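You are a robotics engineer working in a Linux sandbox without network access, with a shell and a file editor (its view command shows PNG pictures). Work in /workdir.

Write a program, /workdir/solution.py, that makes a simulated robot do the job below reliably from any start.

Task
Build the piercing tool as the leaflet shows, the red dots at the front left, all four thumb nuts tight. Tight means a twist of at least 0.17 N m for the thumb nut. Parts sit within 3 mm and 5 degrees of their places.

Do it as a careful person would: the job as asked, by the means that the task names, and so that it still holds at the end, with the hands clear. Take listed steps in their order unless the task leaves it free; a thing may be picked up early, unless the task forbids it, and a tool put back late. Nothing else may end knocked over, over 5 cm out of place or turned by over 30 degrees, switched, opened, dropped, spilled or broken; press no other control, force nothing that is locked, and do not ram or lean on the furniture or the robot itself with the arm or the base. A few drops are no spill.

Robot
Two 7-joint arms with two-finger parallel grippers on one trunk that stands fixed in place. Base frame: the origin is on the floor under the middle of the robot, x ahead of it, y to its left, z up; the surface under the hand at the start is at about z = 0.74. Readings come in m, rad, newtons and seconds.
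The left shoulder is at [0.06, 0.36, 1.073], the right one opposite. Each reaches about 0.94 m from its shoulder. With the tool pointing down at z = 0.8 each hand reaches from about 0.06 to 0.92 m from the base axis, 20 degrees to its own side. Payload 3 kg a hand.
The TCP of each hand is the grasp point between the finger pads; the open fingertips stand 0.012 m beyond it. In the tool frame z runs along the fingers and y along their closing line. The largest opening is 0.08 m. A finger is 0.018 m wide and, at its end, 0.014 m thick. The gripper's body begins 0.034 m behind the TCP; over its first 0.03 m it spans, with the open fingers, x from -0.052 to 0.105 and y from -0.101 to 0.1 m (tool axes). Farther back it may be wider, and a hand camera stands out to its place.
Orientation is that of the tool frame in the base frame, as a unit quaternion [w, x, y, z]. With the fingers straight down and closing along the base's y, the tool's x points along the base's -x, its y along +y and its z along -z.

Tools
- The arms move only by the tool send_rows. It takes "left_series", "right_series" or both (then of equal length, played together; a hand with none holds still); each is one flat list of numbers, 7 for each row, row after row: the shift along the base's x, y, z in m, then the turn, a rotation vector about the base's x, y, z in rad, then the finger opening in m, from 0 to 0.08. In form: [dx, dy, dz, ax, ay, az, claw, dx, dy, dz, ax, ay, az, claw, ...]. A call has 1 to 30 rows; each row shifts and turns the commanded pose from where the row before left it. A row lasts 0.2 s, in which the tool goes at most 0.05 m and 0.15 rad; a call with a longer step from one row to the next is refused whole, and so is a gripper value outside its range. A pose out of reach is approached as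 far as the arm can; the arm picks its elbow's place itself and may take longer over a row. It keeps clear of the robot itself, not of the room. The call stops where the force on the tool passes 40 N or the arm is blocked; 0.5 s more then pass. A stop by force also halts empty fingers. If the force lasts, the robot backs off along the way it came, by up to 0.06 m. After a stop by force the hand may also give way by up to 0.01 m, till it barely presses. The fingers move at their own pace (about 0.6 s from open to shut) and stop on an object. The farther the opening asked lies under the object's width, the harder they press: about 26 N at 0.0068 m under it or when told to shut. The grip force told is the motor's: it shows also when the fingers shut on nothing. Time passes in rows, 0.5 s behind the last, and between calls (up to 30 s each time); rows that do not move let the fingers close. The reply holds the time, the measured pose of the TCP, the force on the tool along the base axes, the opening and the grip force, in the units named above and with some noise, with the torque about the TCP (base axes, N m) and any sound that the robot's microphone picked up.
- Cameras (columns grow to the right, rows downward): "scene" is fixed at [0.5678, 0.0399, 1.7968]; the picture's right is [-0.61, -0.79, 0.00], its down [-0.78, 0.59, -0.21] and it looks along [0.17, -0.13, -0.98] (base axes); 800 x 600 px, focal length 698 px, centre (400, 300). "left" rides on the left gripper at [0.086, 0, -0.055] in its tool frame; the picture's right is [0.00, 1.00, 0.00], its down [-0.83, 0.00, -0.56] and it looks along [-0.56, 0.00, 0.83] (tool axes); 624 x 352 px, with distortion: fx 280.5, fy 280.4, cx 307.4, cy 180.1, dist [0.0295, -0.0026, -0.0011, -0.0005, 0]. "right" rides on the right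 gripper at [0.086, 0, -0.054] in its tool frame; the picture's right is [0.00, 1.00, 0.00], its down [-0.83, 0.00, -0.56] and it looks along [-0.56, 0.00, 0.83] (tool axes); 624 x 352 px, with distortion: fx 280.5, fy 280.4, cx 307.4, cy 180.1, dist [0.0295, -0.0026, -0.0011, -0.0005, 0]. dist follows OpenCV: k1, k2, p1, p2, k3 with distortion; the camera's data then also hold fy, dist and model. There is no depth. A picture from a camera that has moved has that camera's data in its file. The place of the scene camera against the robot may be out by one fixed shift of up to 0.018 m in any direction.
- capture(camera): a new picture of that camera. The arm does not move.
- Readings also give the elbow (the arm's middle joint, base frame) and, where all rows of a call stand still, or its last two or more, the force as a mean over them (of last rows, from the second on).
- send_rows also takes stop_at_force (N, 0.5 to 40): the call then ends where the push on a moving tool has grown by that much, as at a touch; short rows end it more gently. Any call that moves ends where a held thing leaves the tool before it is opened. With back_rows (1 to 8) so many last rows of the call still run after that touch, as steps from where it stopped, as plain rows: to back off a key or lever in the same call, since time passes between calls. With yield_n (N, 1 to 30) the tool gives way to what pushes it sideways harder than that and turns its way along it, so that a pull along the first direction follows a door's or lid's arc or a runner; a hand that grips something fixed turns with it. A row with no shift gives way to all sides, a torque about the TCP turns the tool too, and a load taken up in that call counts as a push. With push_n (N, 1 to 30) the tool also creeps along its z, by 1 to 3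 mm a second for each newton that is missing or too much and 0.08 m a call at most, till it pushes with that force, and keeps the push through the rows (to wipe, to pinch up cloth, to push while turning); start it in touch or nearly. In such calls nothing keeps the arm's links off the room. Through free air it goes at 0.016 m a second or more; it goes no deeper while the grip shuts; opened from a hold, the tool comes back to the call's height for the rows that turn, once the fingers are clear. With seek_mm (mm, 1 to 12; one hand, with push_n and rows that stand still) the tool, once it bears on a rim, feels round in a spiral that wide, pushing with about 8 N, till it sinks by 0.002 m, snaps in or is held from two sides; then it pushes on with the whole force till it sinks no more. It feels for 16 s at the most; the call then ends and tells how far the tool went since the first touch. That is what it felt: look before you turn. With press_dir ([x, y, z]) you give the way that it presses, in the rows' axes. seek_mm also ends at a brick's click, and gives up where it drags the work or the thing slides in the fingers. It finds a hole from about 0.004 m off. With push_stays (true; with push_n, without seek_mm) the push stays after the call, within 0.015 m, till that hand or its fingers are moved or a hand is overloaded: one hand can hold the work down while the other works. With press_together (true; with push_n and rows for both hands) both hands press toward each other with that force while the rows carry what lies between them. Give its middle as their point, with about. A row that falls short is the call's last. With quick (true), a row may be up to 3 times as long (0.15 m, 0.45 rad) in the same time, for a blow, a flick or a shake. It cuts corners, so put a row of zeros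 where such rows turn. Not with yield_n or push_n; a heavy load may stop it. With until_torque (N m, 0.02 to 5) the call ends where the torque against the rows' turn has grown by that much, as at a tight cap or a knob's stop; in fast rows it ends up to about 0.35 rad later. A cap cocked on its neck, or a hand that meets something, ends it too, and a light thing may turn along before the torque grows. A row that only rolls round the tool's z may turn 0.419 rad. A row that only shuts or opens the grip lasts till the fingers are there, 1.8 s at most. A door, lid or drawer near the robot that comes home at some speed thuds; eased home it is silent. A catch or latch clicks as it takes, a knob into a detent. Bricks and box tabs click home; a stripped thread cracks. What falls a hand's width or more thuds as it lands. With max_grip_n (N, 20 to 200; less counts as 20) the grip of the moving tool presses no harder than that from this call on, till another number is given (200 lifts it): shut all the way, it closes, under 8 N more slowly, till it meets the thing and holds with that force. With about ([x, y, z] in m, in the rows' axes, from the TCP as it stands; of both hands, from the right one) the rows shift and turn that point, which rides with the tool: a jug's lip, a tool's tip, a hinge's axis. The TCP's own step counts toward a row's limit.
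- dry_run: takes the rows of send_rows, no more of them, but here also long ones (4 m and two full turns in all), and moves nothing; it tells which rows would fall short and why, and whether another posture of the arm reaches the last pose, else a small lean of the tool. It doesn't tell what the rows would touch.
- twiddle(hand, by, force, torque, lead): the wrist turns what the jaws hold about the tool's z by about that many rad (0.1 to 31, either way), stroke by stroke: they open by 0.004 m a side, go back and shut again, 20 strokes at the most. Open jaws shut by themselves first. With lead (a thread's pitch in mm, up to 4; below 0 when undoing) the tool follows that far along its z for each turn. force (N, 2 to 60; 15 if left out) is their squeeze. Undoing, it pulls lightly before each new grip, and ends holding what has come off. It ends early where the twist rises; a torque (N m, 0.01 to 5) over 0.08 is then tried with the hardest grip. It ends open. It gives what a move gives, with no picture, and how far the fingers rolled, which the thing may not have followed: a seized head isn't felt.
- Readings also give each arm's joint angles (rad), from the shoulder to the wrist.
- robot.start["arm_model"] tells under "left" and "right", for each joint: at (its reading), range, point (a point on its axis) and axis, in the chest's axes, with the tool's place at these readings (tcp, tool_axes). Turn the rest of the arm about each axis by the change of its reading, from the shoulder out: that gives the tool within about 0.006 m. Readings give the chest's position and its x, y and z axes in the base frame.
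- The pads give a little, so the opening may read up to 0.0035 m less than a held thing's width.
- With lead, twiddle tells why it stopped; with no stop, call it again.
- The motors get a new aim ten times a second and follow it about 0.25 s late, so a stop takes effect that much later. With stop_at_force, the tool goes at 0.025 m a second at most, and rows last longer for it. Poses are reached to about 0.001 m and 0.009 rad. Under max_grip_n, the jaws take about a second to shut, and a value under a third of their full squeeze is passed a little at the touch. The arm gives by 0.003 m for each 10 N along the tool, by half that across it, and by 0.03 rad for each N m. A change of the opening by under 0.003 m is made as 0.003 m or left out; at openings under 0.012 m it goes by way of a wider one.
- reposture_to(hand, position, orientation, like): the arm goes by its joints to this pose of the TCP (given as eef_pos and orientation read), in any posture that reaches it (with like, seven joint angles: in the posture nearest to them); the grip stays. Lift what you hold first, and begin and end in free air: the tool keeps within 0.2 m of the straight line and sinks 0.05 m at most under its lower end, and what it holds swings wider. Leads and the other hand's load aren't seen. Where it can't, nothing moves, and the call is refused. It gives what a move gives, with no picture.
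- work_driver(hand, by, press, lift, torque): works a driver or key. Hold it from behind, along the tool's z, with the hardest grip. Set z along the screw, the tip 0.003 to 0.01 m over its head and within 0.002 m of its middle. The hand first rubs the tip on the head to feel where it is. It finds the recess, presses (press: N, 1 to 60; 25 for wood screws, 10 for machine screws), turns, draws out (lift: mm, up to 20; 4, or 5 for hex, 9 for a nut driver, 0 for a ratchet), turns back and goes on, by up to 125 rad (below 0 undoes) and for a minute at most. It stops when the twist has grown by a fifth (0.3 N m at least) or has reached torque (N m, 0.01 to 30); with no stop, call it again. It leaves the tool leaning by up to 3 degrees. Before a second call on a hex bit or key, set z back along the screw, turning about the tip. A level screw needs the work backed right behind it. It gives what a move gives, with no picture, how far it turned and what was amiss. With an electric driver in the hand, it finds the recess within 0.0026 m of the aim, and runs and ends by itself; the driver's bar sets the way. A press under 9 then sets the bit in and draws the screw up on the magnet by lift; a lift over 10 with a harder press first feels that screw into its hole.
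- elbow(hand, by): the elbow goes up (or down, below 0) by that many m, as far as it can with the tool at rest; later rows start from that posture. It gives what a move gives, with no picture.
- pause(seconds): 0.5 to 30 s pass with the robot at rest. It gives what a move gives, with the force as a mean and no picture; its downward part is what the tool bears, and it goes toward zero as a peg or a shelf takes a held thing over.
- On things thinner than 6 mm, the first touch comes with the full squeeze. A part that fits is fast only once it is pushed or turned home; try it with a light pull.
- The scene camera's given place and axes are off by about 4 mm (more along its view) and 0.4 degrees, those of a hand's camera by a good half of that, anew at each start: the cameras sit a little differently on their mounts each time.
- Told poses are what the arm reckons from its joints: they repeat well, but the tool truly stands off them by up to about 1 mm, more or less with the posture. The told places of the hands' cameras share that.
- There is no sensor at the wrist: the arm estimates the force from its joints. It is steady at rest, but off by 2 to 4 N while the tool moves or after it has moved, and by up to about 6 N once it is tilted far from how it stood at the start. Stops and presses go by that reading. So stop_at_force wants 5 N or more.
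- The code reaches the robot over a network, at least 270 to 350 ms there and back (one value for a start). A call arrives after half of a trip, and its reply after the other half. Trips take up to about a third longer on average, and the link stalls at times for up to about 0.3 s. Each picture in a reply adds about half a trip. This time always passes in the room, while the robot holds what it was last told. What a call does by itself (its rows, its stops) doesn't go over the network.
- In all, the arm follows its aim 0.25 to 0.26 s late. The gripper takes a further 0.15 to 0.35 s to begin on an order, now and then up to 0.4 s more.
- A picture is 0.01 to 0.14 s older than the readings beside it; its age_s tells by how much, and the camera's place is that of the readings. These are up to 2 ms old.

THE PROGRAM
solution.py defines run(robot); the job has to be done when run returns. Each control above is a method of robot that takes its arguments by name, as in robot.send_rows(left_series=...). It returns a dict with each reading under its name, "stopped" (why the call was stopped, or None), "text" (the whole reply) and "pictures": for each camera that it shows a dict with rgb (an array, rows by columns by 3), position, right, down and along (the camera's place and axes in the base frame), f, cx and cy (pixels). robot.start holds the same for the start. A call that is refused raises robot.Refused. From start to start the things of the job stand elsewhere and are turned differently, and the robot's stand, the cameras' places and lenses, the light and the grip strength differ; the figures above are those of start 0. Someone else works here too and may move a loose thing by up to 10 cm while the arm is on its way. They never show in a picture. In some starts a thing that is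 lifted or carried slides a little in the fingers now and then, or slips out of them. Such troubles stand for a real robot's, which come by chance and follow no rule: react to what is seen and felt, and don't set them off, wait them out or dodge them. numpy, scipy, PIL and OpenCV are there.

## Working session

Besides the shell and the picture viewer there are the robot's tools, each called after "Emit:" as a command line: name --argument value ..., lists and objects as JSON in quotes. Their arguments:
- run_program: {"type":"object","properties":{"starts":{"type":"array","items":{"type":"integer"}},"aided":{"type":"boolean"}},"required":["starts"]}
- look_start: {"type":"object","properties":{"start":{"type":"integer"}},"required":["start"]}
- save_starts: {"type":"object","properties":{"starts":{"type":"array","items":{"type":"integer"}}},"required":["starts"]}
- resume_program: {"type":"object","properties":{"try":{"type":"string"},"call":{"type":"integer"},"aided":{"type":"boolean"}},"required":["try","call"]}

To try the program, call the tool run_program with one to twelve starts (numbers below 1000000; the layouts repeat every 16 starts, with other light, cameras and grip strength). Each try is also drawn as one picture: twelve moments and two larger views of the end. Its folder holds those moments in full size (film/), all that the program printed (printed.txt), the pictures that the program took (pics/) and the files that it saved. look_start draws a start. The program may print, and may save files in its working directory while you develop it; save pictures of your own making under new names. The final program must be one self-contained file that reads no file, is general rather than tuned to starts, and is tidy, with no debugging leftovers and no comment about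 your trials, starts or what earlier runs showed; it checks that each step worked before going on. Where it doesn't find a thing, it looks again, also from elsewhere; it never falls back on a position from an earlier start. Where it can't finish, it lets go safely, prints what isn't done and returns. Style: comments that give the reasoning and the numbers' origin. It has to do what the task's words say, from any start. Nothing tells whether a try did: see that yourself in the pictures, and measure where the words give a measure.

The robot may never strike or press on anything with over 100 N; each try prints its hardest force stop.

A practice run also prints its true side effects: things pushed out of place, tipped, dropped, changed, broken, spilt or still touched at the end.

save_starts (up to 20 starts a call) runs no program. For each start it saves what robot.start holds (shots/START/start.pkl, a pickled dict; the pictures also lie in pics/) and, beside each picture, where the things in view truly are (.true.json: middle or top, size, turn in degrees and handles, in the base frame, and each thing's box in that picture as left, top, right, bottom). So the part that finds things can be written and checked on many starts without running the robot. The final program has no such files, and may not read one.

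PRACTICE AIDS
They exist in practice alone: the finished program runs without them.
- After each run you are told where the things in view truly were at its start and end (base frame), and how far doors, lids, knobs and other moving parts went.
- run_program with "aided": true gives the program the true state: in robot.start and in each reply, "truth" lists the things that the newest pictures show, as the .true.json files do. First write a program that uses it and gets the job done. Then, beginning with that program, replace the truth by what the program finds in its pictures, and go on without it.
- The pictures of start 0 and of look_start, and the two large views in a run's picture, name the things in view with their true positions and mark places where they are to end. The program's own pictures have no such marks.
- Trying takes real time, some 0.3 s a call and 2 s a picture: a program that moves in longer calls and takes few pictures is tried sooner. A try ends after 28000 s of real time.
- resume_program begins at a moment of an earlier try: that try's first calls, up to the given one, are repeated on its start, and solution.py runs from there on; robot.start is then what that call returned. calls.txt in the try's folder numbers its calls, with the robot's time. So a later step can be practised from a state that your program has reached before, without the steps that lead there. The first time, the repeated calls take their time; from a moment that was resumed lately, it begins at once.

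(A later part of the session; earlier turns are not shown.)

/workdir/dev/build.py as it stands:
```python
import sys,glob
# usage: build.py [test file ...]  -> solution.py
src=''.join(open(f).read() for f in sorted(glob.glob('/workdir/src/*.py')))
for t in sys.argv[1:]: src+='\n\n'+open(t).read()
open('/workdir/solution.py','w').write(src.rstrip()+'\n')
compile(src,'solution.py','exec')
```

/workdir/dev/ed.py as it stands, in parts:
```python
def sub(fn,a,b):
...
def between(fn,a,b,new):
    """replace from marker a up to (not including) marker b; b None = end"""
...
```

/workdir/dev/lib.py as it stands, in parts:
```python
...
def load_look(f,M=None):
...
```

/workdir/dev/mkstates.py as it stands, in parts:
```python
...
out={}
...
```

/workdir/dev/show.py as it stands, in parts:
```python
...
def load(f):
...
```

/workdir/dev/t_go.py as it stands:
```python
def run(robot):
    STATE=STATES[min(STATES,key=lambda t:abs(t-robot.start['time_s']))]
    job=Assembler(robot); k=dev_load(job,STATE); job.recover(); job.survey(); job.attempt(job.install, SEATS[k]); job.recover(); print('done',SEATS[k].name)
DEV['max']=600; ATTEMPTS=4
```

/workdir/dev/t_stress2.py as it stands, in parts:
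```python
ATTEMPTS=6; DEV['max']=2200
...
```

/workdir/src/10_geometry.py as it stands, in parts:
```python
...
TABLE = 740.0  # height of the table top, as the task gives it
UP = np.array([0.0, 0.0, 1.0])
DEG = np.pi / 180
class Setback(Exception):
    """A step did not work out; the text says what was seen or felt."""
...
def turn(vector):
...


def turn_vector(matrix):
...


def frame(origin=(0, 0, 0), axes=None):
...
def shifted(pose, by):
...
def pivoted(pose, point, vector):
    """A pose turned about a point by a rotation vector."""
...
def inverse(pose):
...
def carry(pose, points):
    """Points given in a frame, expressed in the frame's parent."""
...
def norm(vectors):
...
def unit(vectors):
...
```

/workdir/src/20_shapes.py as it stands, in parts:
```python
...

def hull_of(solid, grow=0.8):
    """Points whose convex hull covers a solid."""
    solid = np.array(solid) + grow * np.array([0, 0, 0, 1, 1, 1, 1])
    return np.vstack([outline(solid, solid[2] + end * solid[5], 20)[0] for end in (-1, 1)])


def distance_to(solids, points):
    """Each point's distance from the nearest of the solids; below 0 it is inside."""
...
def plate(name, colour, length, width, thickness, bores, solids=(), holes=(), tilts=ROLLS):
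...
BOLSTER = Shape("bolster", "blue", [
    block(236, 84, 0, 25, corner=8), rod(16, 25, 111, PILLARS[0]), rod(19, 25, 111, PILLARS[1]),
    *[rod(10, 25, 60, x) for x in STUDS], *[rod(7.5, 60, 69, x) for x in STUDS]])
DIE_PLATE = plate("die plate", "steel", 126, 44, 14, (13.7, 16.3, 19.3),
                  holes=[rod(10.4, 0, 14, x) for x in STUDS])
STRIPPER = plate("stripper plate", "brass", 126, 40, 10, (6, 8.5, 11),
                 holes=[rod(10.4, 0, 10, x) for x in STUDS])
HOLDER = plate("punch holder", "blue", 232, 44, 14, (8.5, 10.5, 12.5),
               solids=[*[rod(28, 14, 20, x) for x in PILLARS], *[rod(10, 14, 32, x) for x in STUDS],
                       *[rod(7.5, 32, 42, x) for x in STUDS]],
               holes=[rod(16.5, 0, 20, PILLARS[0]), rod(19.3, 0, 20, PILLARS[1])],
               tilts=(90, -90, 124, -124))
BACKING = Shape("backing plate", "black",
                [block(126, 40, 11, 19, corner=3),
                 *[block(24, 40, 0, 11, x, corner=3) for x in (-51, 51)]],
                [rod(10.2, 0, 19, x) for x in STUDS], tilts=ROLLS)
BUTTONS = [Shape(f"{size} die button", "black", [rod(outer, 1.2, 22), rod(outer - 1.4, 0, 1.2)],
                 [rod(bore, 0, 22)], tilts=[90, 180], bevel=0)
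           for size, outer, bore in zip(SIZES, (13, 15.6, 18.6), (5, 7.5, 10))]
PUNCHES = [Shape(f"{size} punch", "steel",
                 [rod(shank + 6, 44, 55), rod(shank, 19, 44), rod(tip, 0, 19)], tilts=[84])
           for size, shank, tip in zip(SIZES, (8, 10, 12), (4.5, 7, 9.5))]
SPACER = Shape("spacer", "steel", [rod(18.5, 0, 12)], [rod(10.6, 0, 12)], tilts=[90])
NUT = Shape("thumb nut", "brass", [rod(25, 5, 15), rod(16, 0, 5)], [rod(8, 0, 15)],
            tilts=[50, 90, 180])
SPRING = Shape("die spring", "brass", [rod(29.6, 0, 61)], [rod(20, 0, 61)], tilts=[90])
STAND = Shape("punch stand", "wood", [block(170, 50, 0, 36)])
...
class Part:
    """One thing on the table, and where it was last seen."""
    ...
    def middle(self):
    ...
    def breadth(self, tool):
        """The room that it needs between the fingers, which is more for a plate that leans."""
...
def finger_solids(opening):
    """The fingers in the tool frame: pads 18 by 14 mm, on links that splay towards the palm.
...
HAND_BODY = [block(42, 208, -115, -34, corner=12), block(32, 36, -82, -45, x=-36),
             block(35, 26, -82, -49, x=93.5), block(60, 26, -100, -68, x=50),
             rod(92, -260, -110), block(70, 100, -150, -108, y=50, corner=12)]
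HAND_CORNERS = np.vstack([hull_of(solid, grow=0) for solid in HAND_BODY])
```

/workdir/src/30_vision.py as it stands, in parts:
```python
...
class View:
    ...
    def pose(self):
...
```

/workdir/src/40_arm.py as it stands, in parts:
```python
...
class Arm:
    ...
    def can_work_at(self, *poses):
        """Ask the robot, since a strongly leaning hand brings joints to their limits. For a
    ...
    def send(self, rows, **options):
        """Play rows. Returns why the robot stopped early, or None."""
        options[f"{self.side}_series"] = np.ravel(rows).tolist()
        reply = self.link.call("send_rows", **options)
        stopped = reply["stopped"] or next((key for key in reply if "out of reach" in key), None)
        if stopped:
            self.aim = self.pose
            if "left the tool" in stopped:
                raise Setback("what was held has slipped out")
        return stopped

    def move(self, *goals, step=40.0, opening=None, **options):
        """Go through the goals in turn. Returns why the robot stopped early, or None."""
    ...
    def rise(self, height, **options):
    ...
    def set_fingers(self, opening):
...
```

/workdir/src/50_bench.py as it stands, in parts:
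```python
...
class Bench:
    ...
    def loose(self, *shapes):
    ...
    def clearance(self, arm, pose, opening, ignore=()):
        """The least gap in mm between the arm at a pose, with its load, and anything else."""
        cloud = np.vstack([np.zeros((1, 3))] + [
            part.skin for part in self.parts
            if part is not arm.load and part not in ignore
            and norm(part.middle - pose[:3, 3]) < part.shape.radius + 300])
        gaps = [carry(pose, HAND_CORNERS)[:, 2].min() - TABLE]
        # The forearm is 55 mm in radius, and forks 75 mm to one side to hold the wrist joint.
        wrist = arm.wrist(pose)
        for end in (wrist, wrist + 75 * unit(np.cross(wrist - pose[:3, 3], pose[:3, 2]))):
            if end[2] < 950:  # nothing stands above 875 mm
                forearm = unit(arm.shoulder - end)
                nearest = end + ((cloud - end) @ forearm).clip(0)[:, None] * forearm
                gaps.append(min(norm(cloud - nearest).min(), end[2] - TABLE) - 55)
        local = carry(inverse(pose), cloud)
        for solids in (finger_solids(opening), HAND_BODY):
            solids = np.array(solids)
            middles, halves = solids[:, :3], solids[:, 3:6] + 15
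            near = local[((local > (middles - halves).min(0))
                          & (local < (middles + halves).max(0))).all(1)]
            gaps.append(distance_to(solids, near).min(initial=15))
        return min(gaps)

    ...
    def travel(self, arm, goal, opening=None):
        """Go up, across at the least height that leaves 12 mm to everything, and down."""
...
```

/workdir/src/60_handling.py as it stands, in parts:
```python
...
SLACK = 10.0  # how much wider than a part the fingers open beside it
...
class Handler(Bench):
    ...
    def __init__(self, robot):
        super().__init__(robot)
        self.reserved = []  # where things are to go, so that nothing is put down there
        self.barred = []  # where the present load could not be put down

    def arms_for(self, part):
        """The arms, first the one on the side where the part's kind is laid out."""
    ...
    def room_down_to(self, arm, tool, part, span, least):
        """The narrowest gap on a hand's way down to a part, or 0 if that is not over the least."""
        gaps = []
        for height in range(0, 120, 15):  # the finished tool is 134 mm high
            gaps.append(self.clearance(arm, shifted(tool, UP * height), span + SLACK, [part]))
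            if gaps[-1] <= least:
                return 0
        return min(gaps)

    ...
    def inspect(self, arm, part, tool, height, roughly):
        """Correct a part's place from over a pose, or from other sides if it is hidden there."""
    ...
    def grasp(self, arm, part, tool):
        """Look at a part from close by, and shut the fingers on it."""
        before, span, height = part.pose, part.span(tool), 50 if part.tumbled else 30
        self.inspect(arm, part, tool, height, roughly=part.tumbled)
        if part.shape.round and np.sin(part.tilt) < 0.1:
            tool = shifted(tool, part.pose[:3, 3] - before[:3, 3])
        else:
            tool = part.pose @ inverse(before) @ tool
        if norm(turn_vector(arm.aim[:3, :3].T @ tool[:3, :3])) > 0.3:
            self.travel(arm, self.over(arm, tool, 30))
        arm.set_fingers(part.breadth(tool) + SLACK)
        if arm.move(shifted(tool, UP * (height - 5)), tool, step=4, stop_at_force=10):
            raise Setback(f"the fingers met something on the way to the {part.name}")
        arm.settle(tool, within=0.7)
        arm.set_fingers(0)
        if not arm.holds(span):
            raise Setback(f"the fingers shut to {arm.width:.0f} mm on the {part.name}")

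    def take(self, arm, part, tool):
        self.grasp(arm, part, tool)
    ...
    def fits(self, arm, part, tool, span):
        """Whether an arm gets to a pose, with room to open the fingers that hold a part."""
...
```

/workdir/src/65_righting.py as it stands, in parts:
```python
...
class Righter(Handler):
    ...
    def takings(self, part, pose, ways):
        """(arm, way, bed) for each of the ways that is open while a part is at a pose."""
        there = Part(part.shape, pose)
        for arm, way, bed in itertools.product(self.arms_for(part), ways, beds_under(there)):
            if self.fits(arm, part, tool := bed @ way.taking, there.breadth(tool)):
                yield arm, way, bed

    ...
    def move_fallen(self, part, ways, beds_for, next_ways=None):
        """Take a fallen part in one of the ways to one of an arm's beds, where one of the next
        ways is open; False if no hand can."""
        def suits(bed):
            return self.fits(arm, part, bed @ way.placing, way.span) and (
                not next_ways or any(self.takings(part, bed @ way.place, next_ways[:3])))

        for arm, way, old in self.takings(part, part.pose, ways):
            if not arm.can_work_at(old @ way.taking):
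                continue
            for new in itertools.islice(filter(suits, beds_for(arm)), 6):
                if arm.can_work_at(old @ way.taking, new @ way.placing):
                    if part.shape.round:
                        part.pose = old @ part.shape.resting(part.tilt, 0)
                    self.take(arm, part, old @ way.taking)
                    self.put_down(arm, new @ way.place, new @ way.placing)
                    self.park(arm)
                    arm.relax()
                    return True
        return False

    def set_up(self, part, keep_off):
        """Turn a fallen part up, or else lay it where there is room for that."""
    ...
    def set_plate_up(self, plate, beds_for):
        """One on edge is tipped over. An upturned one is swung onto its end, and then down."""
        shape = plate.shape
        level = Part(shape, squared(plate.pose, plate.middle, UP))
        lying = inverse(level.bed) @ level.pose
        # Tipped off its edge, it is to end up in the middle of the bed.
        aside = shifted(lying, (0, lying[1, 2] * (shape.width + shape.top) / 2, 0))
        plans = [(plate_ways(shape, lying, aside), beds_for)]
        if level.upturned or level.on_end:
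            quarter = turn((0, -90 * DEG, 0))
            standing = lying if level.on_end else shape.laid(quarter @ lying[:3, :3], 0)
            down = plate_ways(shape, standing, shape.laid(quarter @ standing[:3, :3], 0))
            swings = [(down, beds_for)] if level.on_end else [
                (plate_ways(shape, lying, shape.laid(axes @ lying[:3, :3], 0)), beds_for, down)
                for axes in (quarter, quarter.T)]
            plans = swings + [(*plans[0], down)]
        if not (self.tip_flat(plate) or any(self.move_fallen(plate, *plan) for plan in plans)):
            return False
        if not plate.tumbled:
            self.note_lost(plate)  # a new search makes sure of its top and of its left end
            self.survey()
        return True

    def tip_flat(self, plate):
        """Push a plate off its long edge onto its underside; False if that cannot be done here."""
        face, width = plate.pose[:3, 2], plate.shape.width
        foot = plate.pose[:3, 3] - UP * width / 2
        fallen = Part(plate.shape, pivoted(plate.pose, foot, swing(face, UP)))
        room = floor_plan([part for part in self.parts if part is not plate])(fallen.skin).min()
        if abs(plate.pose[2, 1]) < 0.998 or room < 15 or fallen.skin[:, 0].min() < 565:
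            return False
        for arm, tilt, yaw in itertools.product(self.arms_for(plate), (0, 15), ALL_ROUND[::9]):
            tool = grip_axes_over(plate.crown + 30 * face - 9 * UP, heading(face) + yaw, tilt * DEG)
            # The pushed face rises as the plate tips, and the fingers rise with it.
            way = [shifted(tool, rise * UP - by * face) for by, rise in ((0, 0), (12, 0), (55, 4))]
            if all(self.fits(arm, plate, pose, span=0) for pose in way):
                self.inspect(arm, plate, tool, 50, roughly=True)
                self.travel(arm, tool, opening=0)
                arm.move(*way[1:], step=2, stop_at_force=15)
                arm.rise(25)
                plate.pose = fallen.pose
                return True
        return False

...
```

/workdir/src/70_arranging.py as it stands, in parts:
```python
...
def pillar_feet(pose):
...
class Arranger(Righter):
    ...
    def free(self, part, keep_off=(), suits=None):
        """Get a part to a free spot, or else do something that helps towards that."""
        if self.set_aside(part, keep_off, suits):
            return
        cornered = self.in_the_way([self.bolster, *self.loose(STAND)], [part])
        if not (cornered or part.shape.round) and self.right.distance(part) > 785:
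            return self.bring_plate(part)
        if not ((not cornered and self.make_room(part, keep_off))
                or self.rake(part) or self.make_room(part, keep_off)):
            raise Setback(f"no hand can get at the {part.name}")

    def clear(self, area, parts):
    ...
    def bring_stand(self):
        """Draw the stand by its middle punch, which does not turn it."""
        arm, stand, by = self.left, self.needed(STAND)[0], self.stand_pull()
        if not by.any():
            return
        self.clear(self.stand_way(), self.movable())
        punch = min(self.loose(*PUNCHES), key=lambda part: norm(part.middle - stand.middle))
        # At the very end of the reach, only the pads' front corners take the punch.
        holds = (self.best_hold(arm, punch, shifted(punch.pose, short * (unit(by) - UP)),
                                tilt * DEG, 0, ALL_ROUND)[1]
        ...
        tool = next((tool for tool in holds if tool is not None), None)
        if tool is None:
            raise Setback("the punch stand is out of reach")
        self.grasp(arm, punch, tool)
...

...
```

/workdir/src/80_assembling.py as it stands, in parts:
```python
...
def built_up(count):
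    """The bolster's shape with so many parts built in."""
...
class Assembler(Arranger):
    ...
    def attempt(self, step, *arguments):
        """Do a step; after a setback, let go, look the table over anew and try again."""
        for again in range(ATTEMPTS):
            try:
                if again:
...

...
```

```bash
cd /workdir && cat dev/lib.py dev/ak.py; cat > dev/cl.py <<'E'
exec(open('/workdir/dev/lib.py').read())
run,n,name,dz=sys.argv[1],int(sys.argv[2]),sys.argv[3],float(sys.argv[4])
v=load_look(f'/workdir/runs/{run}/look_%04d.pkl'%n); st=pickle.loads(v.d['state'])
SH={s.name:s for s in [BOLSTER,DIE_PLATE,STRIPPER,HOLDER,BACKING,*BUTTONS,*PUNCHES,SPACER,NUT,SPRING,STAND]}
parts=[Part(built_up(st['built']) if k=='bolster' else SH[k],T) for k,T in st['parts']]
np.set_printoptions(precision=2,suppress=True)
T=shifted(v.tool,UP*dz); print(T)
for p in parts:
    loc=carry(inverse(T),p.skin)
    g=[distance_to([s],loc).min() for s in HAND_BODY]+[distance_to(finger_solids(float(sys.argv[5])),loc).min()]
    if min(g)<30: print(p.name,p.middle,'tilt',p.tilt/DEG,p.pose[2,:3],np.round(g))
print('table',carry(T,HAND_CORNERS)[:,2].min()-TABLE)
print([(x['name'],np.round(np.array(x['centre'])*1000),x.get('yaw'),x.get('tilt')) for x in v.d['truth'] if norm(np.array(x['centre'])*1000-T[:3,3])<130])
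cv2.imwrite('/workdir/v/a.png',cv2.resize(v.d['pic']['rgb'][::-1,::-1,::-1],None,fx=1.6,fy=1.6))
E
python3 dev/cl.py 064_start137 1125 backing -29 50; cp v/a.png v/b.png;  python3 dev/cl.py 064_start136 1187 holder -42 69; python3 -c "
import cv2,numpy as np
cv2.imwrite('/workdir/v/a.png',np.hstack([cv2.imread('/workdir/v/b.png'),cv2.imread('/workdir/v/a.png')]))"
```

```text
import glob,pickle,time,sys,os
exec(''.join(open(f).read() for f in sorted(glob.glob('/workdir/src/*.py'))))
exec(open('/workdir/dev/t_common.py').read().replace('\ndev_install()\n','\n'))
def draw(v,parts,others=None,sc=2,reach=2,crop=None):
    im=cv2.resize((v.image*255).astype(np.uint8)[...,::-1],None,fx=sc,fy=sc,interpolation=cv2.INTER_CUBIC)
    box=[]
    for p in parts:
        pts,tr,n,off,ok=v.match(p,others or parts,reach); ok=ok>GRAIN
        if not len(pts): continue
        uv=v.project(pts); box.append(uv)
        for q,o,k in zip(uv,off,ok):
            cv2.circle(im,tuple(np.round((q+0.5)*sc-0.5).astype(int)),1 if sc>2 else 0,(0,255,0) if k and abs(o)<0.7 else (255,0,255),-1)
    if crop and box:
        b=np.vstack(box); a=np.clip((b.min(0)-crop)*sc,0,None).astype(int); e=((b.max(0)+crop)*sc).astype(int); im=im[a[1]:e[1],a[0]:e[0]]
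    return np.ascontiguousarray(im[::-1,::-1])
def sheet(ims,fn='/workdir/v/a.png',W=1900):
    rows=[];cur=[];w=0
    for im in ims:
        im=im[:,:W]
        if w+im.shape[1]>W and cur: rows.append(cur);cur=[];w=0
        cur.append(im);w+=im.shape[1]
    rows.append(cur); out=[]; W=max(sum(i.shape[1] for i in r) for r in rows)
    for r in rows:
        H=max(i.shape[0] for i in r); o=np.zeros((H,W,3),np.uint8); x=0
        for i in r: o[:i.shape[0],x:x+i.shape[1]]=i; x+=i.shape[1]
        out.append(o)
    cv2.imwrite(fn,np.vstack(out))
class FakeRobot:
    class Refused(Exception): pass
    def __init__(s): s.start=pickle.load(open('/workdir/shots/0/start.pkl','rb'))
def load_look(f,M=None):
    d=pickle.load(open(f,'rb')); job=Assembler(FakeRobot()); dev_load(job,d['state']); arm=getattr(job,d['side'])
    v=View(d['pic'],M[d['side']] if M else arm.mount,d['tool'],d['width']); v.d=d; v.n=d['n']; v.job=job; v.arm=arm; v.parts=job.parts
    q=Rotation.from_matrix(d['tool'][:3,:3]).as_quat()
    arm.link.readings={**arm.link.readings,d['side']+'_eef_pos':d['tool'][:3,3]/1000,d['side']+'_orientation':[q[3],*q[:3]],d['side']+'_gripper_width':d['width']/1000}
    arm.aim=arm.pose
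    if arm.load: arm.load.pose=d['tool']@arm.grip
    return v
def load_looks(run,lo=0,hi=10**9,M=None):
    return [load_look(f,M) for f in sorted(glob.glob(f'/workdir/runs/{run}/look_*.pkl')) if lo<=int(f[-8:-4])<=hi]
# loose things in survey looks which are not upright on the table
import pickle,numpy as np,sys
I=pickle.load(open('/workdir/dev/index.pkl','rb')); seen={}
Z={'die plate':747,'stripper plate':745,'punch holder':761,'backing plate':750,'spacer':746,'thumb nut':747,'die spring':770}
for (run,n),v in sorted(I.items()):
    if len(sys.argv)>1 and not run.startswith(tuple(sys.argv[1:])): continue
    if any(v['load']) or v['tool'][2,3]<900: continue
    for name,c,yaw,tilt in v['truth']:
        if tilt>2:
            k=(run,name,tuple((c/6).round()),tilt//4)
            if k not in seen: seen[k]=1; print(run,n,name,c.round().astype(int),yaw,tilt)
[[  -0.18   -0.97   -0.15  607.1 ]
 [  -0.74    0.24   -0.62 -241.5 ]
 [   0.64   -0.     -0.77  777.9 ]
 [   0.      0.      0.      1.  ]]
bolster [693.45 -49.22 752.5 ] tilt 5.0646842902197804e-05 [ 0. -0.  1.] [  9.  26. 115.  63.  13.  48.  63.]
backing plate [ 605.4  -247.58  749.5 ] tilt 179.9999931166568 [ 0. -0. -1.] [ 31.  23. 107.  84.  89.  88.  16.]
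table 38.95966617637657
[('backing plate', array([ 606., -248.,  750.]), -104.0, 180)]
[[  -0.97    0.24    0.08  757.  ]
 [   0.25    0.91    0.33 -282.1 ]
 [   0.      0.34   -0.94  768.2 ]
 [   0.      0.      0.      1.  ]]
punch holder [ 757.87 -279.2   754.53] tilt 20.48342166532496 [-0.    0.35  0.94] [30. 24. 35. 47. 89. 88. 11.]
thumb nut [ 727.68 -241.51  751.12] tilt 49.99999992052468 [-0.77 -0.    0.64] [ 50.  79.  73.  84. 124. 122.  22.]
table 24.70368863189833
[('punch holder', array([ 756., -284.,  768.]), -15.0, 22)]
```

View /workdir/v/a.png

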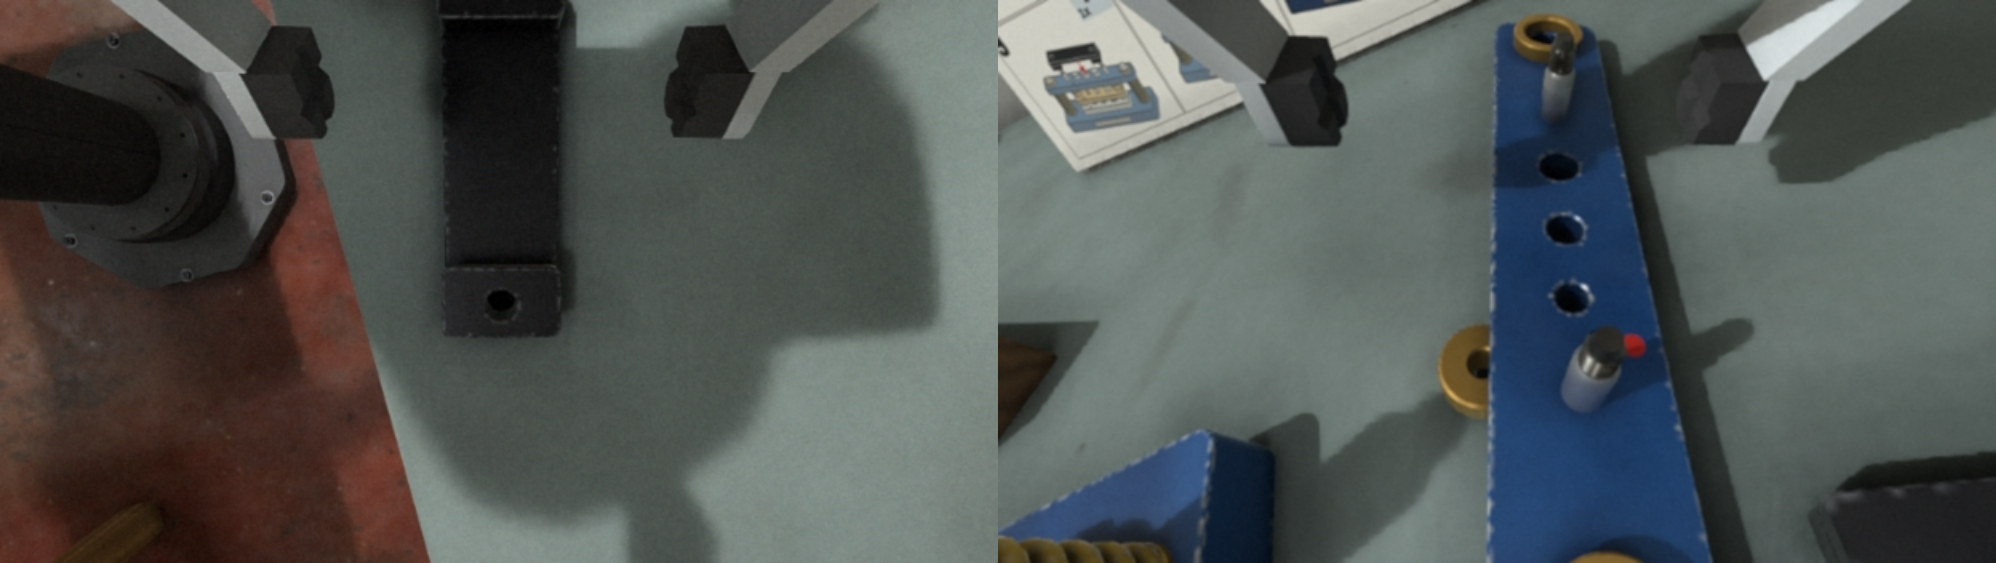

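```bash
cd /workdir && cat > dev/cl2.py <<'E'
exec(open('/workdir/dev/lib.py').read())
v=load_look('/workdir/runs/064_start137/look_1125.pkl'); T=v.tool.copy(); T[:3,3]=(608.4,-241.5,777.9)
loc=carry(inverse(T),v.job.bolster.skin)
for i in (0,1,4):
    d=distance_to([HAND_BODY[i]],loc); print(i,loc[np.argsort(d)[:60:12]].round(),carry(T,loc[d.argmin()]))
am=pickle.load(open('/workdir/shots/0/start.pkl','rb'))['arm_model']['right']; print(am.keys() if isinstance(am,dict) else am)
def fk(J):
    M=np.eye(4); pts=[]
    for j,q in zip(am['joints'],J):
        pts.append(carry(M,np.array(j['point'])*1000)+(0,0,1073)); M=M@pivoted(np.eye(4),np.array(j['point'])*1000,np.array(j['axis'])*(q-j['at']))
    return np.array(pts), carry(M,np.array(am['tcp'])*1000)+(0,0,1073)
print(fk([0.5,1.3,-0.5,0.8,-0.3,1.3,-1.1]))
v=load_look('/workdir/runs/064_start134/look_0515.pkl'); print(v.tool); print([(p.name,p.middle.round()) for p in v.parts if p.middle[1]<0], pillar_feet(v.job.bolster.pose))
E
python3 dev/cl2.py; grep -l "leant on" runs/*/trace.txt; grep -h "leant on" runs/*/trace.txt | sed 's/.*{.the/the/' | sort | uniq -c | head; sed -n '520,524p' runs/064_start134/calls.txt
```

```text
0 [[ -29.  -51. -105.]
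 [ -32.  -62. -108.]
 [ -33.  -67. -108.]
 [ -34.  -64. -113.]
 [ -33.  -66. -122.]] [ 679.48 -165.97  840.  ]
1 [[ -74.  -30.  -45.]
 [ -80.  -27.  -50.]
 [ -77.  -36.  -38.]
 [ -46.  -46. -101.]
 [ -37.  -48.  -98.]] [ 658.36 -165.49  765.  ]
4 [[ -32.  -48. -108.]
 [ -35.  -49. -110.]
 [ -32.  -51. -103.]
 [ -46.  -44. -110.]
 [ -48.  -43. -112.]] [ 676.85 -161.65  840.  ]
dict_keys(['at', 'range', 'point', 'axis', 'slides', 'tcp', 'tool_axes'])
runs/064_start134/trace.txt
      1 the right forearm leant on something, up to 20 N': ''}
      1 the right forearm leant on something, up to 21 N': ''}
      1 the right forearm leant on something, up to 22 N': ''}
      1 the right forearm leant on something, up to 24 N': ''}
520 1036.0 s send_rows
521 1037.1 s send_rows
522 1040.5 s send_rows
523 1044.1 s send_rows
524 1045.2 s send_rowsTraceback (most recent call last):
  File "/workdir/dev/cl2.py", line 12, in <module>
    print(fk([0.5,1.3,-0.5,0.8,-0.3,1.3,-1.1]))
          ~~^^^^^^^^^^^^^^^^^^^^^^^^^^^^^^^^^^
  File "/workdir/dev/cl2.py", line 9, in fk
    for j,q in zip(am['joints'],J):
                   ~~^^^^^^^^^^
KeyError: 'joints'
```

```bash
cd /workdir && sed -i "s/for j,q in zip(am\['joints'\],J):/for j,q in zip([{k:am[k][i] for k in ('at','point','axis')} for i in range(7)],J):/; s/print(am.keys.*//" dev/cl2.py && python3 dev/cl2.py | tail -22
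```

```text
 [ -80.  -27.  -50.]
 [ -77.  -36.  -38.]
 [ -46.  -46. -101.]
 [ -37.  -48.  -98.]] [ 658.36 -165.49  765.  ]
4 [[ -32.  -48. -108.]
 [ -35.  -49. -110.]
 [ -32.  -51. -103.]
 [ -46.  -44. -110.]
 [ -48.  -43. -112.]] [ 676.85 -161.65  840.  ]
(array([[  60.  , -360.  , 1073.  ],
       [  60.  , -360.  , 1073.  ],
       [ 327.24, -213.99, 1157.55],
       [ 363.2 , -239.46, 1087.8 ],
       [ 734.49, -155.74,  990.89],
       [ 734.49, -155.74,  990.89],
       [ 820.96, -205.4 ,  894.76]]), array([ 825.97, -276.65,  824.78]))
[[  -0.01   -1.      0.01  809.  ]
 [  -0.71    0.01    0.7  -312.3 ]
 [  -0.7     0.     -0.71  889.3 ]
 [   0.      0.      0.      1.  ]]
[('bolster', array([691., -51., 752.])), ('punch holder', array([ 751., -480.,  747.])), ('backing plate', array([ 713., -340.,  750.])), ('thumb nut', array([ 645., -222.,  748.])), ('thumb nut', array([ 600., -100.,  748.])), ('thumb nut', array([ 620., -167.,  748.])), ('thumb nut', array([614., -41., 748.])), ('stripper plate', array([ 630., -340.,  745.])), ('die plate', array([ 810., -300.,  803.]))] [[ 683.73   46.5   740.  ]
 [ 697.8  -149.    740.  ]]
```

```bash
cd /workdir && cat dev/ed.py && cat > /tmp/e.py <<'E'
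exec(open('/workdir/dev/ed.py').read())
sub(A,'''            if "left the tool" in stopped:''','''            if self.load and "left the tool" in stopped:''')
between(B,'''        gaps = [carry(pose, HAND_CORNERS)''','''            middles, halves =''','''        gaps = [carry(pose, HAND_CORNERS)[:, 2].min() - TABLE]
        # A hand that leans by over 37 degrees comes down with its flanks, which are known less
        # well, and the robot may swing its elbow aside. So it gets a wider berth.
        berth = 10 * (pose[2, 2] > -0.8)
        # The forearm is 55 mm in radius, and forks 75 mm to one side to hold the wrist joint.
        wrist = arm.wrist(pose)
        for end in (wrist, wrist + 75 * unit(np.cross(wrist - pose[:3, 3], pose[:3, 2]))):
            if end[2] < 950:  # nothing stands above 875 mm
                forearm = unit(arm.shoulder - end)
                nearest = end + ((cloud - end) @ forearm).clip(0)[:, None] * forearm
                gaps.append(min(norm(cloud - nearest).min() - 3 * berth, end[2] - TABLE) - 55)
        local = carry(inverse(pose), cloud)
        for solids in (finger_solids(opening), grown(HAND_BODY, berth)):
            solids = np.array(solids)
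''')
sub(S,'''def hull_of(solid, grow=0.8):
    """Points whose convex hull covers a solid."""
    solid = np.array(solid) + grow * np.array([0, 0, 0, 1, 1, 1, 1])
''','''def grown(solids, by):
    return np.array(solids) + by * np.array([0, 0, 0, 1, 1, 1, 1])


def hull_of(solid, grow=0.8):
    """Points whose convex hull covers a solid."""
    solid = grown(solid, grow)
''')
sub(H,'''        self.barred = []  # where the present load could not be put down
''','''        self.barred = []  # where the present load could not be put down
        self.misgrips = []  # the tool poses at which a grip has failed in the present step
''')
sub(H,'''        gaps = []
        for height in range(0, 120, 15):''','''        # Each failed grip calls for one that differs more.
        if any(norm(miss[:3, 3]) < 15 and norm(turn_vector(miss[:3, :3])) < 0.15 * count
               for count, miss in enumerate((inverse(tool) @ pose for pose in self.misgrips), 1)):
            return 0
        gaps = []
        for height in range(0, 120, 15):''')
sub(H,'''        arm.set_fingers(part.breadth(tool) + SLACK)
        if arm.move(''','''        arm.set_fingers(part.breadth(tool) + SLACK)
        # Where the hand leans sideways, its lower finger sets the limit.
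        fingers = carry(tool, np.vstack([hull_of(solid, 0) for solid in finger_solids(arm.width)]))
        tool = shifted(tool, UP * max(0, TABLE + 1 - fingers[:, 2].min()))
        self.misgrips.append(tool)  # unless it proves to be good
        if arm.move(''')
sub(H,'''mm on the {part.name}")
''','''mm on the {part.name}")
        self.misgrips.pop()
''')
sub(G,'''            raise Setback(f"no hand can get at the {part.name}")''','''            self.misgrips.clear()
            raise Setback(f"no hand can get at the {part.name}")''')
sub(G,'''            raise Setback("the punch stand is out of reach")''','''            self.misgrips.clear()
            raise Setback("the punch stand is out of reach")''')
sub(M,'''        for again in range(ATTEMPTS):
''','''        self.misgrips.clear()
        for again in range(ATTEMPTS):
''')
sub(R,'''            if self.fits(arm, part, tool := bed @ way.taking, there.breadth(tool)):
''','''            tool = bed @ way.taking
            if self.fits(arm, part, tool, there.breadth(tool)) and arm.can_work_at(tool):
''')
sub(R,'''            if not arm.can_work_at(old @ way.taking):
                continue
''','')
sub(R,'''            plans = swings + [(*plans[0], down)]''','''            plans = swings + [(*plans[0], swings[0][0])]''')
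between(R,'''                self.inspect(arm, plate, tool, 50, roughly=True)
                self.travel(arm, tool, opening=0)''','''                return True
        return False

    def check_ends''','''                before = plate.pose
                self.inspect(arm, plate, tool, 50, roughly=True)
                change = plate.pose @ inverse(before)
                self.travel(arm, change @ tool, opening=0)
                arm.move(*change @ np.array(way[1:]), step=2, stop_at_force=15)
                arm.rise(25)
                plate.pose = change @ fallen.pose
''')
E
python3 /tmp/e.py; sed -n '/def clearance/,/return min(gaps)/p' src/50_bench.py; sed -n '/def tip_flat/,/def check_ends/p' src/65_righting.py
cat > dev/cl3.py <<'E'
exec(open('/workdir/dev/lib.py').read())
v=load_look('/workdir/runs/064_start134/look_0515.pkl'); job=v.job
T=frame((811,-289.3,776.2),turn((-90*DEG,0,0))@v.tool[:3,:3]); print(T.round(2))
print(job.clearance(job.right,T,44,job.loose(DIE_PLATE)), job.right.wrist(T))
v=load_look('/workdir/runs/064_start137/look_1125.pkl'); T=v.tool.copy(); T[:3,3]=(608.4,-241.5,777.9); job=v.job
print(job.clearance(job.right,T,50,job.loose(BACKING)))
E
python3 dev/cl3.py
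```

```text
def sub(fn,a,b):
    fn='/workdir/src/'+fn if not fn.startswith(('/','dev')) else fn
    s=open(fn).read(); assert s.count(a)==1,(fn,a[:60],s.count(a)); open(fn,'w').write(s.replace(a,b))
def between(fn,a,b,new):
    """replace from marker a up to (not including) marker b; b None = end"""
    fn='/workdir/src/'+fn if not fn.startswith(('/','dev')) else fn
    s=open(fn).read(); assert s.count(a)==1,(fn,a,s.count(a)); i=s.index(a); j=len(s) if b is None else s.index(b,i+1)
    open(fn,'w').write(s[:i]+new+s[j:])
S,V,A,B,H,R,G,M='20_shapes.py 30_vision.py 40_arm.py 50_bench.py 60_handling.py 65_righting.py 70_arranging.py 80_assembling.py'.split()
    def clearance(self, arm, pose, opening, ignore=()):
        """The least gap in mm between the arm at a pose, with its load, and anything else."""
        cloud = np.vstack([np.zeros((1, 3))] + [
            part.skin for part in self.parts
            if part is not arm.load and part not in ignore
            and norm(part.middle - pose[:3, 3]) < part.shape.radius + 300])
        gaps = [carry(pose, HAND_CORNERS)[:, 2].min() - TABLE]
        # A hand that leans by over 37 degrees comes down with its flanks, which are known less
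        # well, and the robot may swing its elbow aside. So it gets a wider berth.
        berth = 10 * (pose[2, 2] > -0.8)
        # The forearm is 55 mm in radius, and forks 75 mm to one side to hold the wrist joint.
        wrist = arm.wrist(pose)
        for end in (wrist, wrist + 75 * unit(np.cross(wrist - pose[:3, 3], pose[:3, 2]))):
            if end[2] < 950:  # nothing stands above 875 mm
                forearm = unit(arm.shoulder - end)
                nearest = end + ((cloud - end) @ forearm).clip(0)[:, None] * forearm
                gaps.append(min(norm(cloud - nearest).min() - 3 * berth, end[2] - TABLE) - 55)
        local = carry(inverse(pose), cloud)
        for solids in (finger_solids(opening), grown(HAND_BODY, berth)):
            solids = np.array(solids)
            middles, halves = solids[:, :3], solids[:, 3:6] + 15
            near = local[((local > (middles - halves).min(0))
                          & (local < (middles + halves).max(0))).all(1)]
            gaps.append(distance_to(solids, near).min(initial=15))
        return min(gaps)
    def tip_flat(self, plate):
        """Push a plate off its long edge onto its underside; False if that cannot be done here."""
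        face, width = plate.pose[:3, 2], plate.shape.width
        foot = plate.pose[:3, 3] - UP * width / 2
        fallen = Part(plate.shape, pivoted(plate.pose, foot, swing(face, UP)))
        room = floor_plan([part for part in self.parts if part is not plate])(fallen.skin).min()
        if abs(plate.pose[2, 1]) < 0.998 or room < 15 or fallen.skin[:, 0].min() < 565:
            return False
        for arm, tilt, yaw in itertools.product(self.arms_for(plate), (0, 15), ALL_ROUND[::9]):
            tool = grip_axes_over(plate.crown + 30 * face - 9 * UP, heading(face) + yaw, tilt * DEG)
            # The pushed face rises as the plate tips, and the fingers rise with it.
            way = [shifted(tool, rise * UP - by * face) for by, rise in ((0, 0), (12, 0), (55, 4))]
            if all(self.fits(arm, plate, pose, span=0) for pose in way):
                before = plate.pose
                self.inspect(arm, plate, tool, 50, roughly=True)
                change = plate.pose @ inverse(before)
                self.travel(arm, change @ tool, opening=0)
                arm.move(*change @ np.array(way[1:]), step=2, stop_at_force=15)
                arm.rise(25)
                plate.pose = change @ fallen.pose
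                return True
        return False

    def check_ends(self, button):
[[  -0.01   -1.      0.01  811.  ]
 [  -0.7     0.     -0.71 -289.3 ]
 [   0.71   -0.01   -0.7   776.2 ]
 [   0.      0.      0.      1.  ]]
2.3856975336233432 [ 726.33 -163.06  941.99]
-1.5743120384443046
```

```bash
cd /workdir && cat >> dev/cl3.py <<'E'
v=load_look('/workdir/runs/064_start134/look_0515.pkl'); job=v.job
T=frame((811,-289.3,776.2),turn((-90*DEG,0,0))@v.tool[:3,:3])
loc=carry(inverse(T),job.bolster.skin)
for i in range(6):
    d=distance_to([HAND_BODY[i]],loc); print(i,d.min().round(1),loc[d.argmin()].round(),carry(T,loc[d.argmin()]))
print(norm(job.bolster.skin-job.right.wrist(T)).min())
E
python3 dev/cl3.py | tail -7; ls dev/t_hand.py runs/*/ -d | head -3; grep -l "hand" runs/*/printed.txt | head -3; cat dev/t_hand.py | head -30; ls runs | tr '\n' ' ' | cut -c1-900
```

```text
0 37.6 [ -44.  110. -141.] [ 699.96 -158.25  843.18]
1 69.9 [-96.  72. -83.] [ 739.53 -162.48  765.  ]
2 162.5 [ -39.  108. -147.] [ 702.71 -157.13  851.  ]
3 120.5 [ -40.  105. -149.] [ 704.98 -155.21  851.  ]
4 65.9 [ -42.  104. -150.] [ 706.55 -152.69  851.  ]
5 12.4 [ -40.  105. -149.] [ 704.98 -155.21  851.  ]
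93.69523553506583
dev/t_hand.py
runs/041_start64/
runs/041_start65/
runs/041_start64/printed.txt
runs/041_start65/printed.txt
runs/041_start66/printed.txt
def run(robot):
    job=Assembler(robot); L,Rr=job.left,job.right
    axes=tool_axes(90*DEG,-56*DEG)
    Rr.move(frame(np.array([560,-260,1010])-axes@job.CAMERA,axes))
    out=[]
    for yaw,tilt in ((0,0),(-45,0),(-90,0),(-135,0),(-180,0),(60,48)):
        L.move(frame((580,130,880),tool_axes(yaw*DEG,tilt*DEG)))
        v=Rr.look(); out.append((v.n,L.pose,L.reading('joint angles'),L.reading('elbow')))
    pickle.dump(out,open('hands.pkl','wb'))
041_start64 041_start65 041_start66 041_start67 041_start68 041_start69 041_start70 041_start71 042_start67 043_start67 044_start66 044_start68 044_start69 044_start71 044_start72 044_start73 044_start74 044_start75 044_start76 044_start77 044_start78 044_start79 045_start74 046_start74 047_start74 048_start80 048_start81 048_start82 048_start83 048_start84 048_start85 048_start86 048_start87 048_start89 048_start92 048_start93 048_start95 049_start80 050_start80 051_start85 052_start86 053_start100 053_start101 053_start102 053_start104 053_start106 053_start107 053_start110 053_start111 053_start96 053_start97 053_start98 053_start99 054_start97 055_start97 056_start97 057_start97 058_start96 059_start112 059_start113 059_start114 059_start115 059_start116 059_start117 059_start118 059_start119 059_start120 059_start121 060_start122 060_start123 060_start124 060_start125 060_start126 0
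```

```bash
cd /workdir && cat > /tmp/e.py <<'E'
exec(open('/workdir/dev/ed.py').read())
sub(B,'berth = 10 * (','berth = 15 * (')
sub(A,'''        stopped = reply["stopped"] or next((key for key in reply if "out of reach" in key), None)
''','''        stopped = reply["stopped"] or next(
            (remark for remark in reply if "out of reach" in remark or "leant on" in remark), None)
''')
E
python3 /tmp/e.py; ls runs/064_start133/look_057* runs/064_start136/look_113* runs/064_start137/look_107* | tr '\n' ' ' | sed 's/runs.064_//g'
```

```text
start133/look_0576.pkl start133/look_0578.pkl start136/look_1132.pkl start136/look_1134.pkl start136/look_1136.pkl start136/look_1138.pkl start137/look_1073.pkl start137/look_1076.pkl start137/look_1078.pkl 
```

```bash
cd /workdir && python3 dev/mkstates.py 064_start133 576 064_start136 1132 064_start137 1073; python3 dev/build.py dev/t_common.py dev/t_state.py dev/t_go.py
```

```text
064_start133 576 t 1045.3 call ['575', '576'] built 6 missing ['stripper plate']
064_start136 1132 t 2085.6 call ['1131', '1132'] built 11 missing ['punch holder']
064_start137 1073 t 1987.0 call ['1072', '1073'] built 15 missing ['backing plate']
```

Emit:
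resume_program --try "064_start133" --call 576 --aided true

```text
start 133: the program ran to its end; ended at 1574 s after 260 calls; force stops 0; side effects: none; picture: runs/065_start133/film.png
truly, at the start (base frame, m): bolster middle [0.765, -0.135, 0.796], turned -104.0 degrees; die plate middle [0.901, -0.229, 0.747], turned -110.0 degrees; small die button middle [0.815, 0.198, 0.751], turned -90.0 degrees; small punch middle [0.879, 0.108, 0.773], turned -86.0 degrees; medium die button middle [0.817, 0.088, 0.751], turned -80.0 degrees; medium punch middle [0.883, 0.059, 0.773], turned -86.0 degrees; large die button middle [0.791, 0.029, 0.751], turned -57.0 degrees; large punch middle [0.876, 0.158, 0.773], turned -86.0 degrees; spacer middle [0.748, 0.092, 0.746], turned -101.0 degrees; spacer middle [0.584, 0.05, 0.746], turned -55.0 degrees; stripper plate middle [0.765, -0.374, 0.745], turned -121.0 degrees; die spring middle [0.691, 0.173, 0.77], turned -113.0 degrees; die spring middle [0.785, 0.25, 0.77], turned -63.0 degrees; punch holder middle [0.726, -0.511, 0.761], turned 15.0 degrees; backing plate middle [0.626, -0.362, 0.75], turned -109.0 degrees; thumb nut middle [0.667, -0.008, 0.747], turned -77.0 degrees
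truly, at the end (base frame, m): bolster middle [0.704, -0.025, 0.796], turned -87.0 degrees; die plate middle [0.704, -0.025, 0.772], turned -87.0 degrees; small die button middle [0.703, 0.001, 0.776], turned 140.0 degrees; small punch middle [0.855, 0.116, 0.773], turned -86.0 degrees; medium die button middle [0.704, -0.023, 0.776], turned -150.0 degrees; medium punch middle [0.853, 0.066, 0.773], turned -93.0 degrees; large die button middle [0.706, -0.05, 0.776], turned 61.0 degrees; large punch middle [0.859, 0.166, 0.773], turned -94.0 degrees; spacer middle [0.707, -0.077, 0.785], turned -37.0 degrees; spacer middle [0.702, 0.027, 0.785], turned -65.0 degrees; stripper plate middle [0.704, -0.026, 0.796], turned -87.0 degrees; die spring middle [0.691, 0.173, 0.77], turned -113.0 degrees; die spring middle [0.785, 0.25, 0.77], turned -63.0 degrees; punch holder middle [0.726, -0.511, 0.761], turned 15.0 degrees; backing plate middle [0.626, -0.362, 0.75], turned -109.0 degrees; thumb nut middle [0.61, -0.009, 0.747], turned -77.0 degrees
90 setback: what was held has slipped out
done stripper plate
```

Emit:
resume_program --try "064_start136" --call 1132 --aided true

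```text
start 136: the program ran to its end; ended at 2393 s after 151 calls; force stops 0; side effects: none; picture: runs/066_start136/film.png
truly, at the start (base frame, m): bolster middle [0.755, -0.094, 0.796], turned -100.0 degrees; die plate middle [0.896, -0.21, 0.747], turned -103.0 degrees; small die button middle [0.673, 0.057, 0.751], turned -58.0 degrees; small punch middle [0.88, 0.048, 0.773], turned -101.0 degrees; medium die button middle [0.79, 0.077, 0.751], turned -89.0 degrees; medium punch middle [0.87, -0.001, 0.773], turned -101.0 degrees; large die button middle [0.812, 0.126, 0.751], turned -95.0 degrees; large punch middle [0.89, 0.097, 0.773], turned -101.0 degrees; spacer middle [0.754, 0.124, 0.746], turned -99.0 degrees; spacer middle [0.647, 0.132, 0.746], turned -77.0 degrees; stripper plate middle [0.77, -0.366, 0.745], turned -94.0 degrees; die spring middle [0.833, 0.2, 0.77], turned -51.0 degrees; die spring middle [0.708, 0.175, 0.77], turned -114.0 degrees; punch holder middle [0.776, -0.514, 0.761], turned -19.0 degrees; backing plate middle [0.642, -0.36, 0.75], turned -101.0 degrees; thumb nut middle [0.618, -0.129, 0.747], turned -68.0 degrees
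truly, at the end (base frame, m): bolster middle [0.691, -0.047, 0.796], turned -87.0 degrees; die plate middle [0.691, -0.047, 0.772], turned -87.0 degrees; small punch middle [0.845, 0.06, 0.773], turned -101.0 degrees; medium punch middle [0.825, 0.013, 0.773], turned -114.0 degrees; large punch middle [0.866, 0.104, 0.773], turned -115.0 degrees; spacer middle [0.694, -0.099, 0.785], turned 83.0 degrees; stripper plate middle [0.691, -0.048, 0.796], turned -87.0 degrees; die spring middle [0.696, -0.145, 0.795], turned -142.0 degrees; die spring middle [0.684, 0.052, 0.795], turned -125.0 degrees; punch holder middle [0.691, -0.047, 0.847], turned -87.0 degrees; backing plate middle [0.642, -0.36, 0.75], turned -101.0 degrees; thumb nut middle [0.688, 0.005, 0.815], turned -128.0 degrees; thumb nut middle [0.694, -0.099, 0.815], turned 166.0 degrees; thumb nut middle [0.73, -0.234, 0.747], turned -84.0 degrees; thumb nut middle [0.645, -0.216, 0.747], turned -62.0 degrees
done punch holder
```

Emit:
resume_program --try "064_start137" --call 1073 --aided true

```text
start 137: the program ran to its end; ended at 2639 s after 335 calls; force stops 1, the hardest at 40 N; side effects: press backing was dropped, not set down; press die was dropped, not set down; press holder was dropped, not set down; press stripper was dropped, not set down; picture: runs/067_start137/film.png
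truly, at the start (base frame, m): bolster middle [0.823, -0.123, 0.796], turned -83.0 degrees; die plate middle [0.923, -0.346, 0.747], turned -82.0 degrees; small die button middle [0.776, 0.069, 0.751], turned -101.0 degrees; small punch middle [0.898, 0.128, 0.773], turned -73.0 degrees; medium die button middle [0.702, 0.016, 0.751], turned -99.0 degrees; medium punch middle [0.912, 0.081, 0.773], turned -73.0 degrees; large die button middle [0.82, 0.151, 0.751], turned -66.0 degrees; large punch middle [0.883, 0.176, 0.773], turned -73.0 degrees; spacer middle [0.624, 0.012, 0.746], turned -57.0 degrees; spacer middle [0.741, 0.131, 0.746], turned -56.0 degrees; stripper plate middle [0.854, -0.338, 0.745], turned -87.0 degrees; die spring middle [0.709, 0.257, 0.77], turned -119.0 degrees; die spring middle [0.647, 0.223, 0.77], turned -64.0 degrees; punch holder middle [0.793, -0.51, 0.761], turned 24.0 degrees; backing plate middle [0.666, -0.351, 0.75], turned -111.0 degrees; thumb nut middle [0.621, -0.144, 0.747], turned -99.0 degrees
truly, at the end (base frame, m): bolster middle [0.693, -0.049, 0.796], turned -87.0 degrees; die plate middle [0.694, -0.05, 0.772], turned -87.0 degrees; small punch middle [0.692, -0.023, 0.823], turned 39.0 degrees; medium punch middle [0.694, -0.047, 0.823], turned 5.0 degrees; large punch middle [0.695, -0.074, 0.823], turned -24.0 degrees; spacer middle [0.696, -0.101, 0.785], turned 64.0 degrees; stripper plate middle [0.693, -0.05, 0.796], turned -87.0 degrees; die spring middle [0.698, -0.147, 0.795], turned 71.0 degrees; die spring middle [0.688, 0.05, 0.795], turned -74.0 degrees; punch holder middle [0.693, -0.049, 0.847], turned -87.0 degrees; backing plate middle [0.694, -0.049, 0.85], turned -87.0 degrees; thumb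 nut middle [0.691, 0.002, 0.815], turned 159.0 degrees; thumb nut middle [0.6, -0.051, 0.747], turned -47.0 degrees; thumb nut middle [0.59, 0.059, 0.747], turned -85.0 degrees; thumb nut middle [0.696, -0.101, 0.815], turned 99.0 degrees
64 setback: the fingers met something on the way to the backing plate
130 setback: the fingers met something on the way to the backing plate
done backing plate
```

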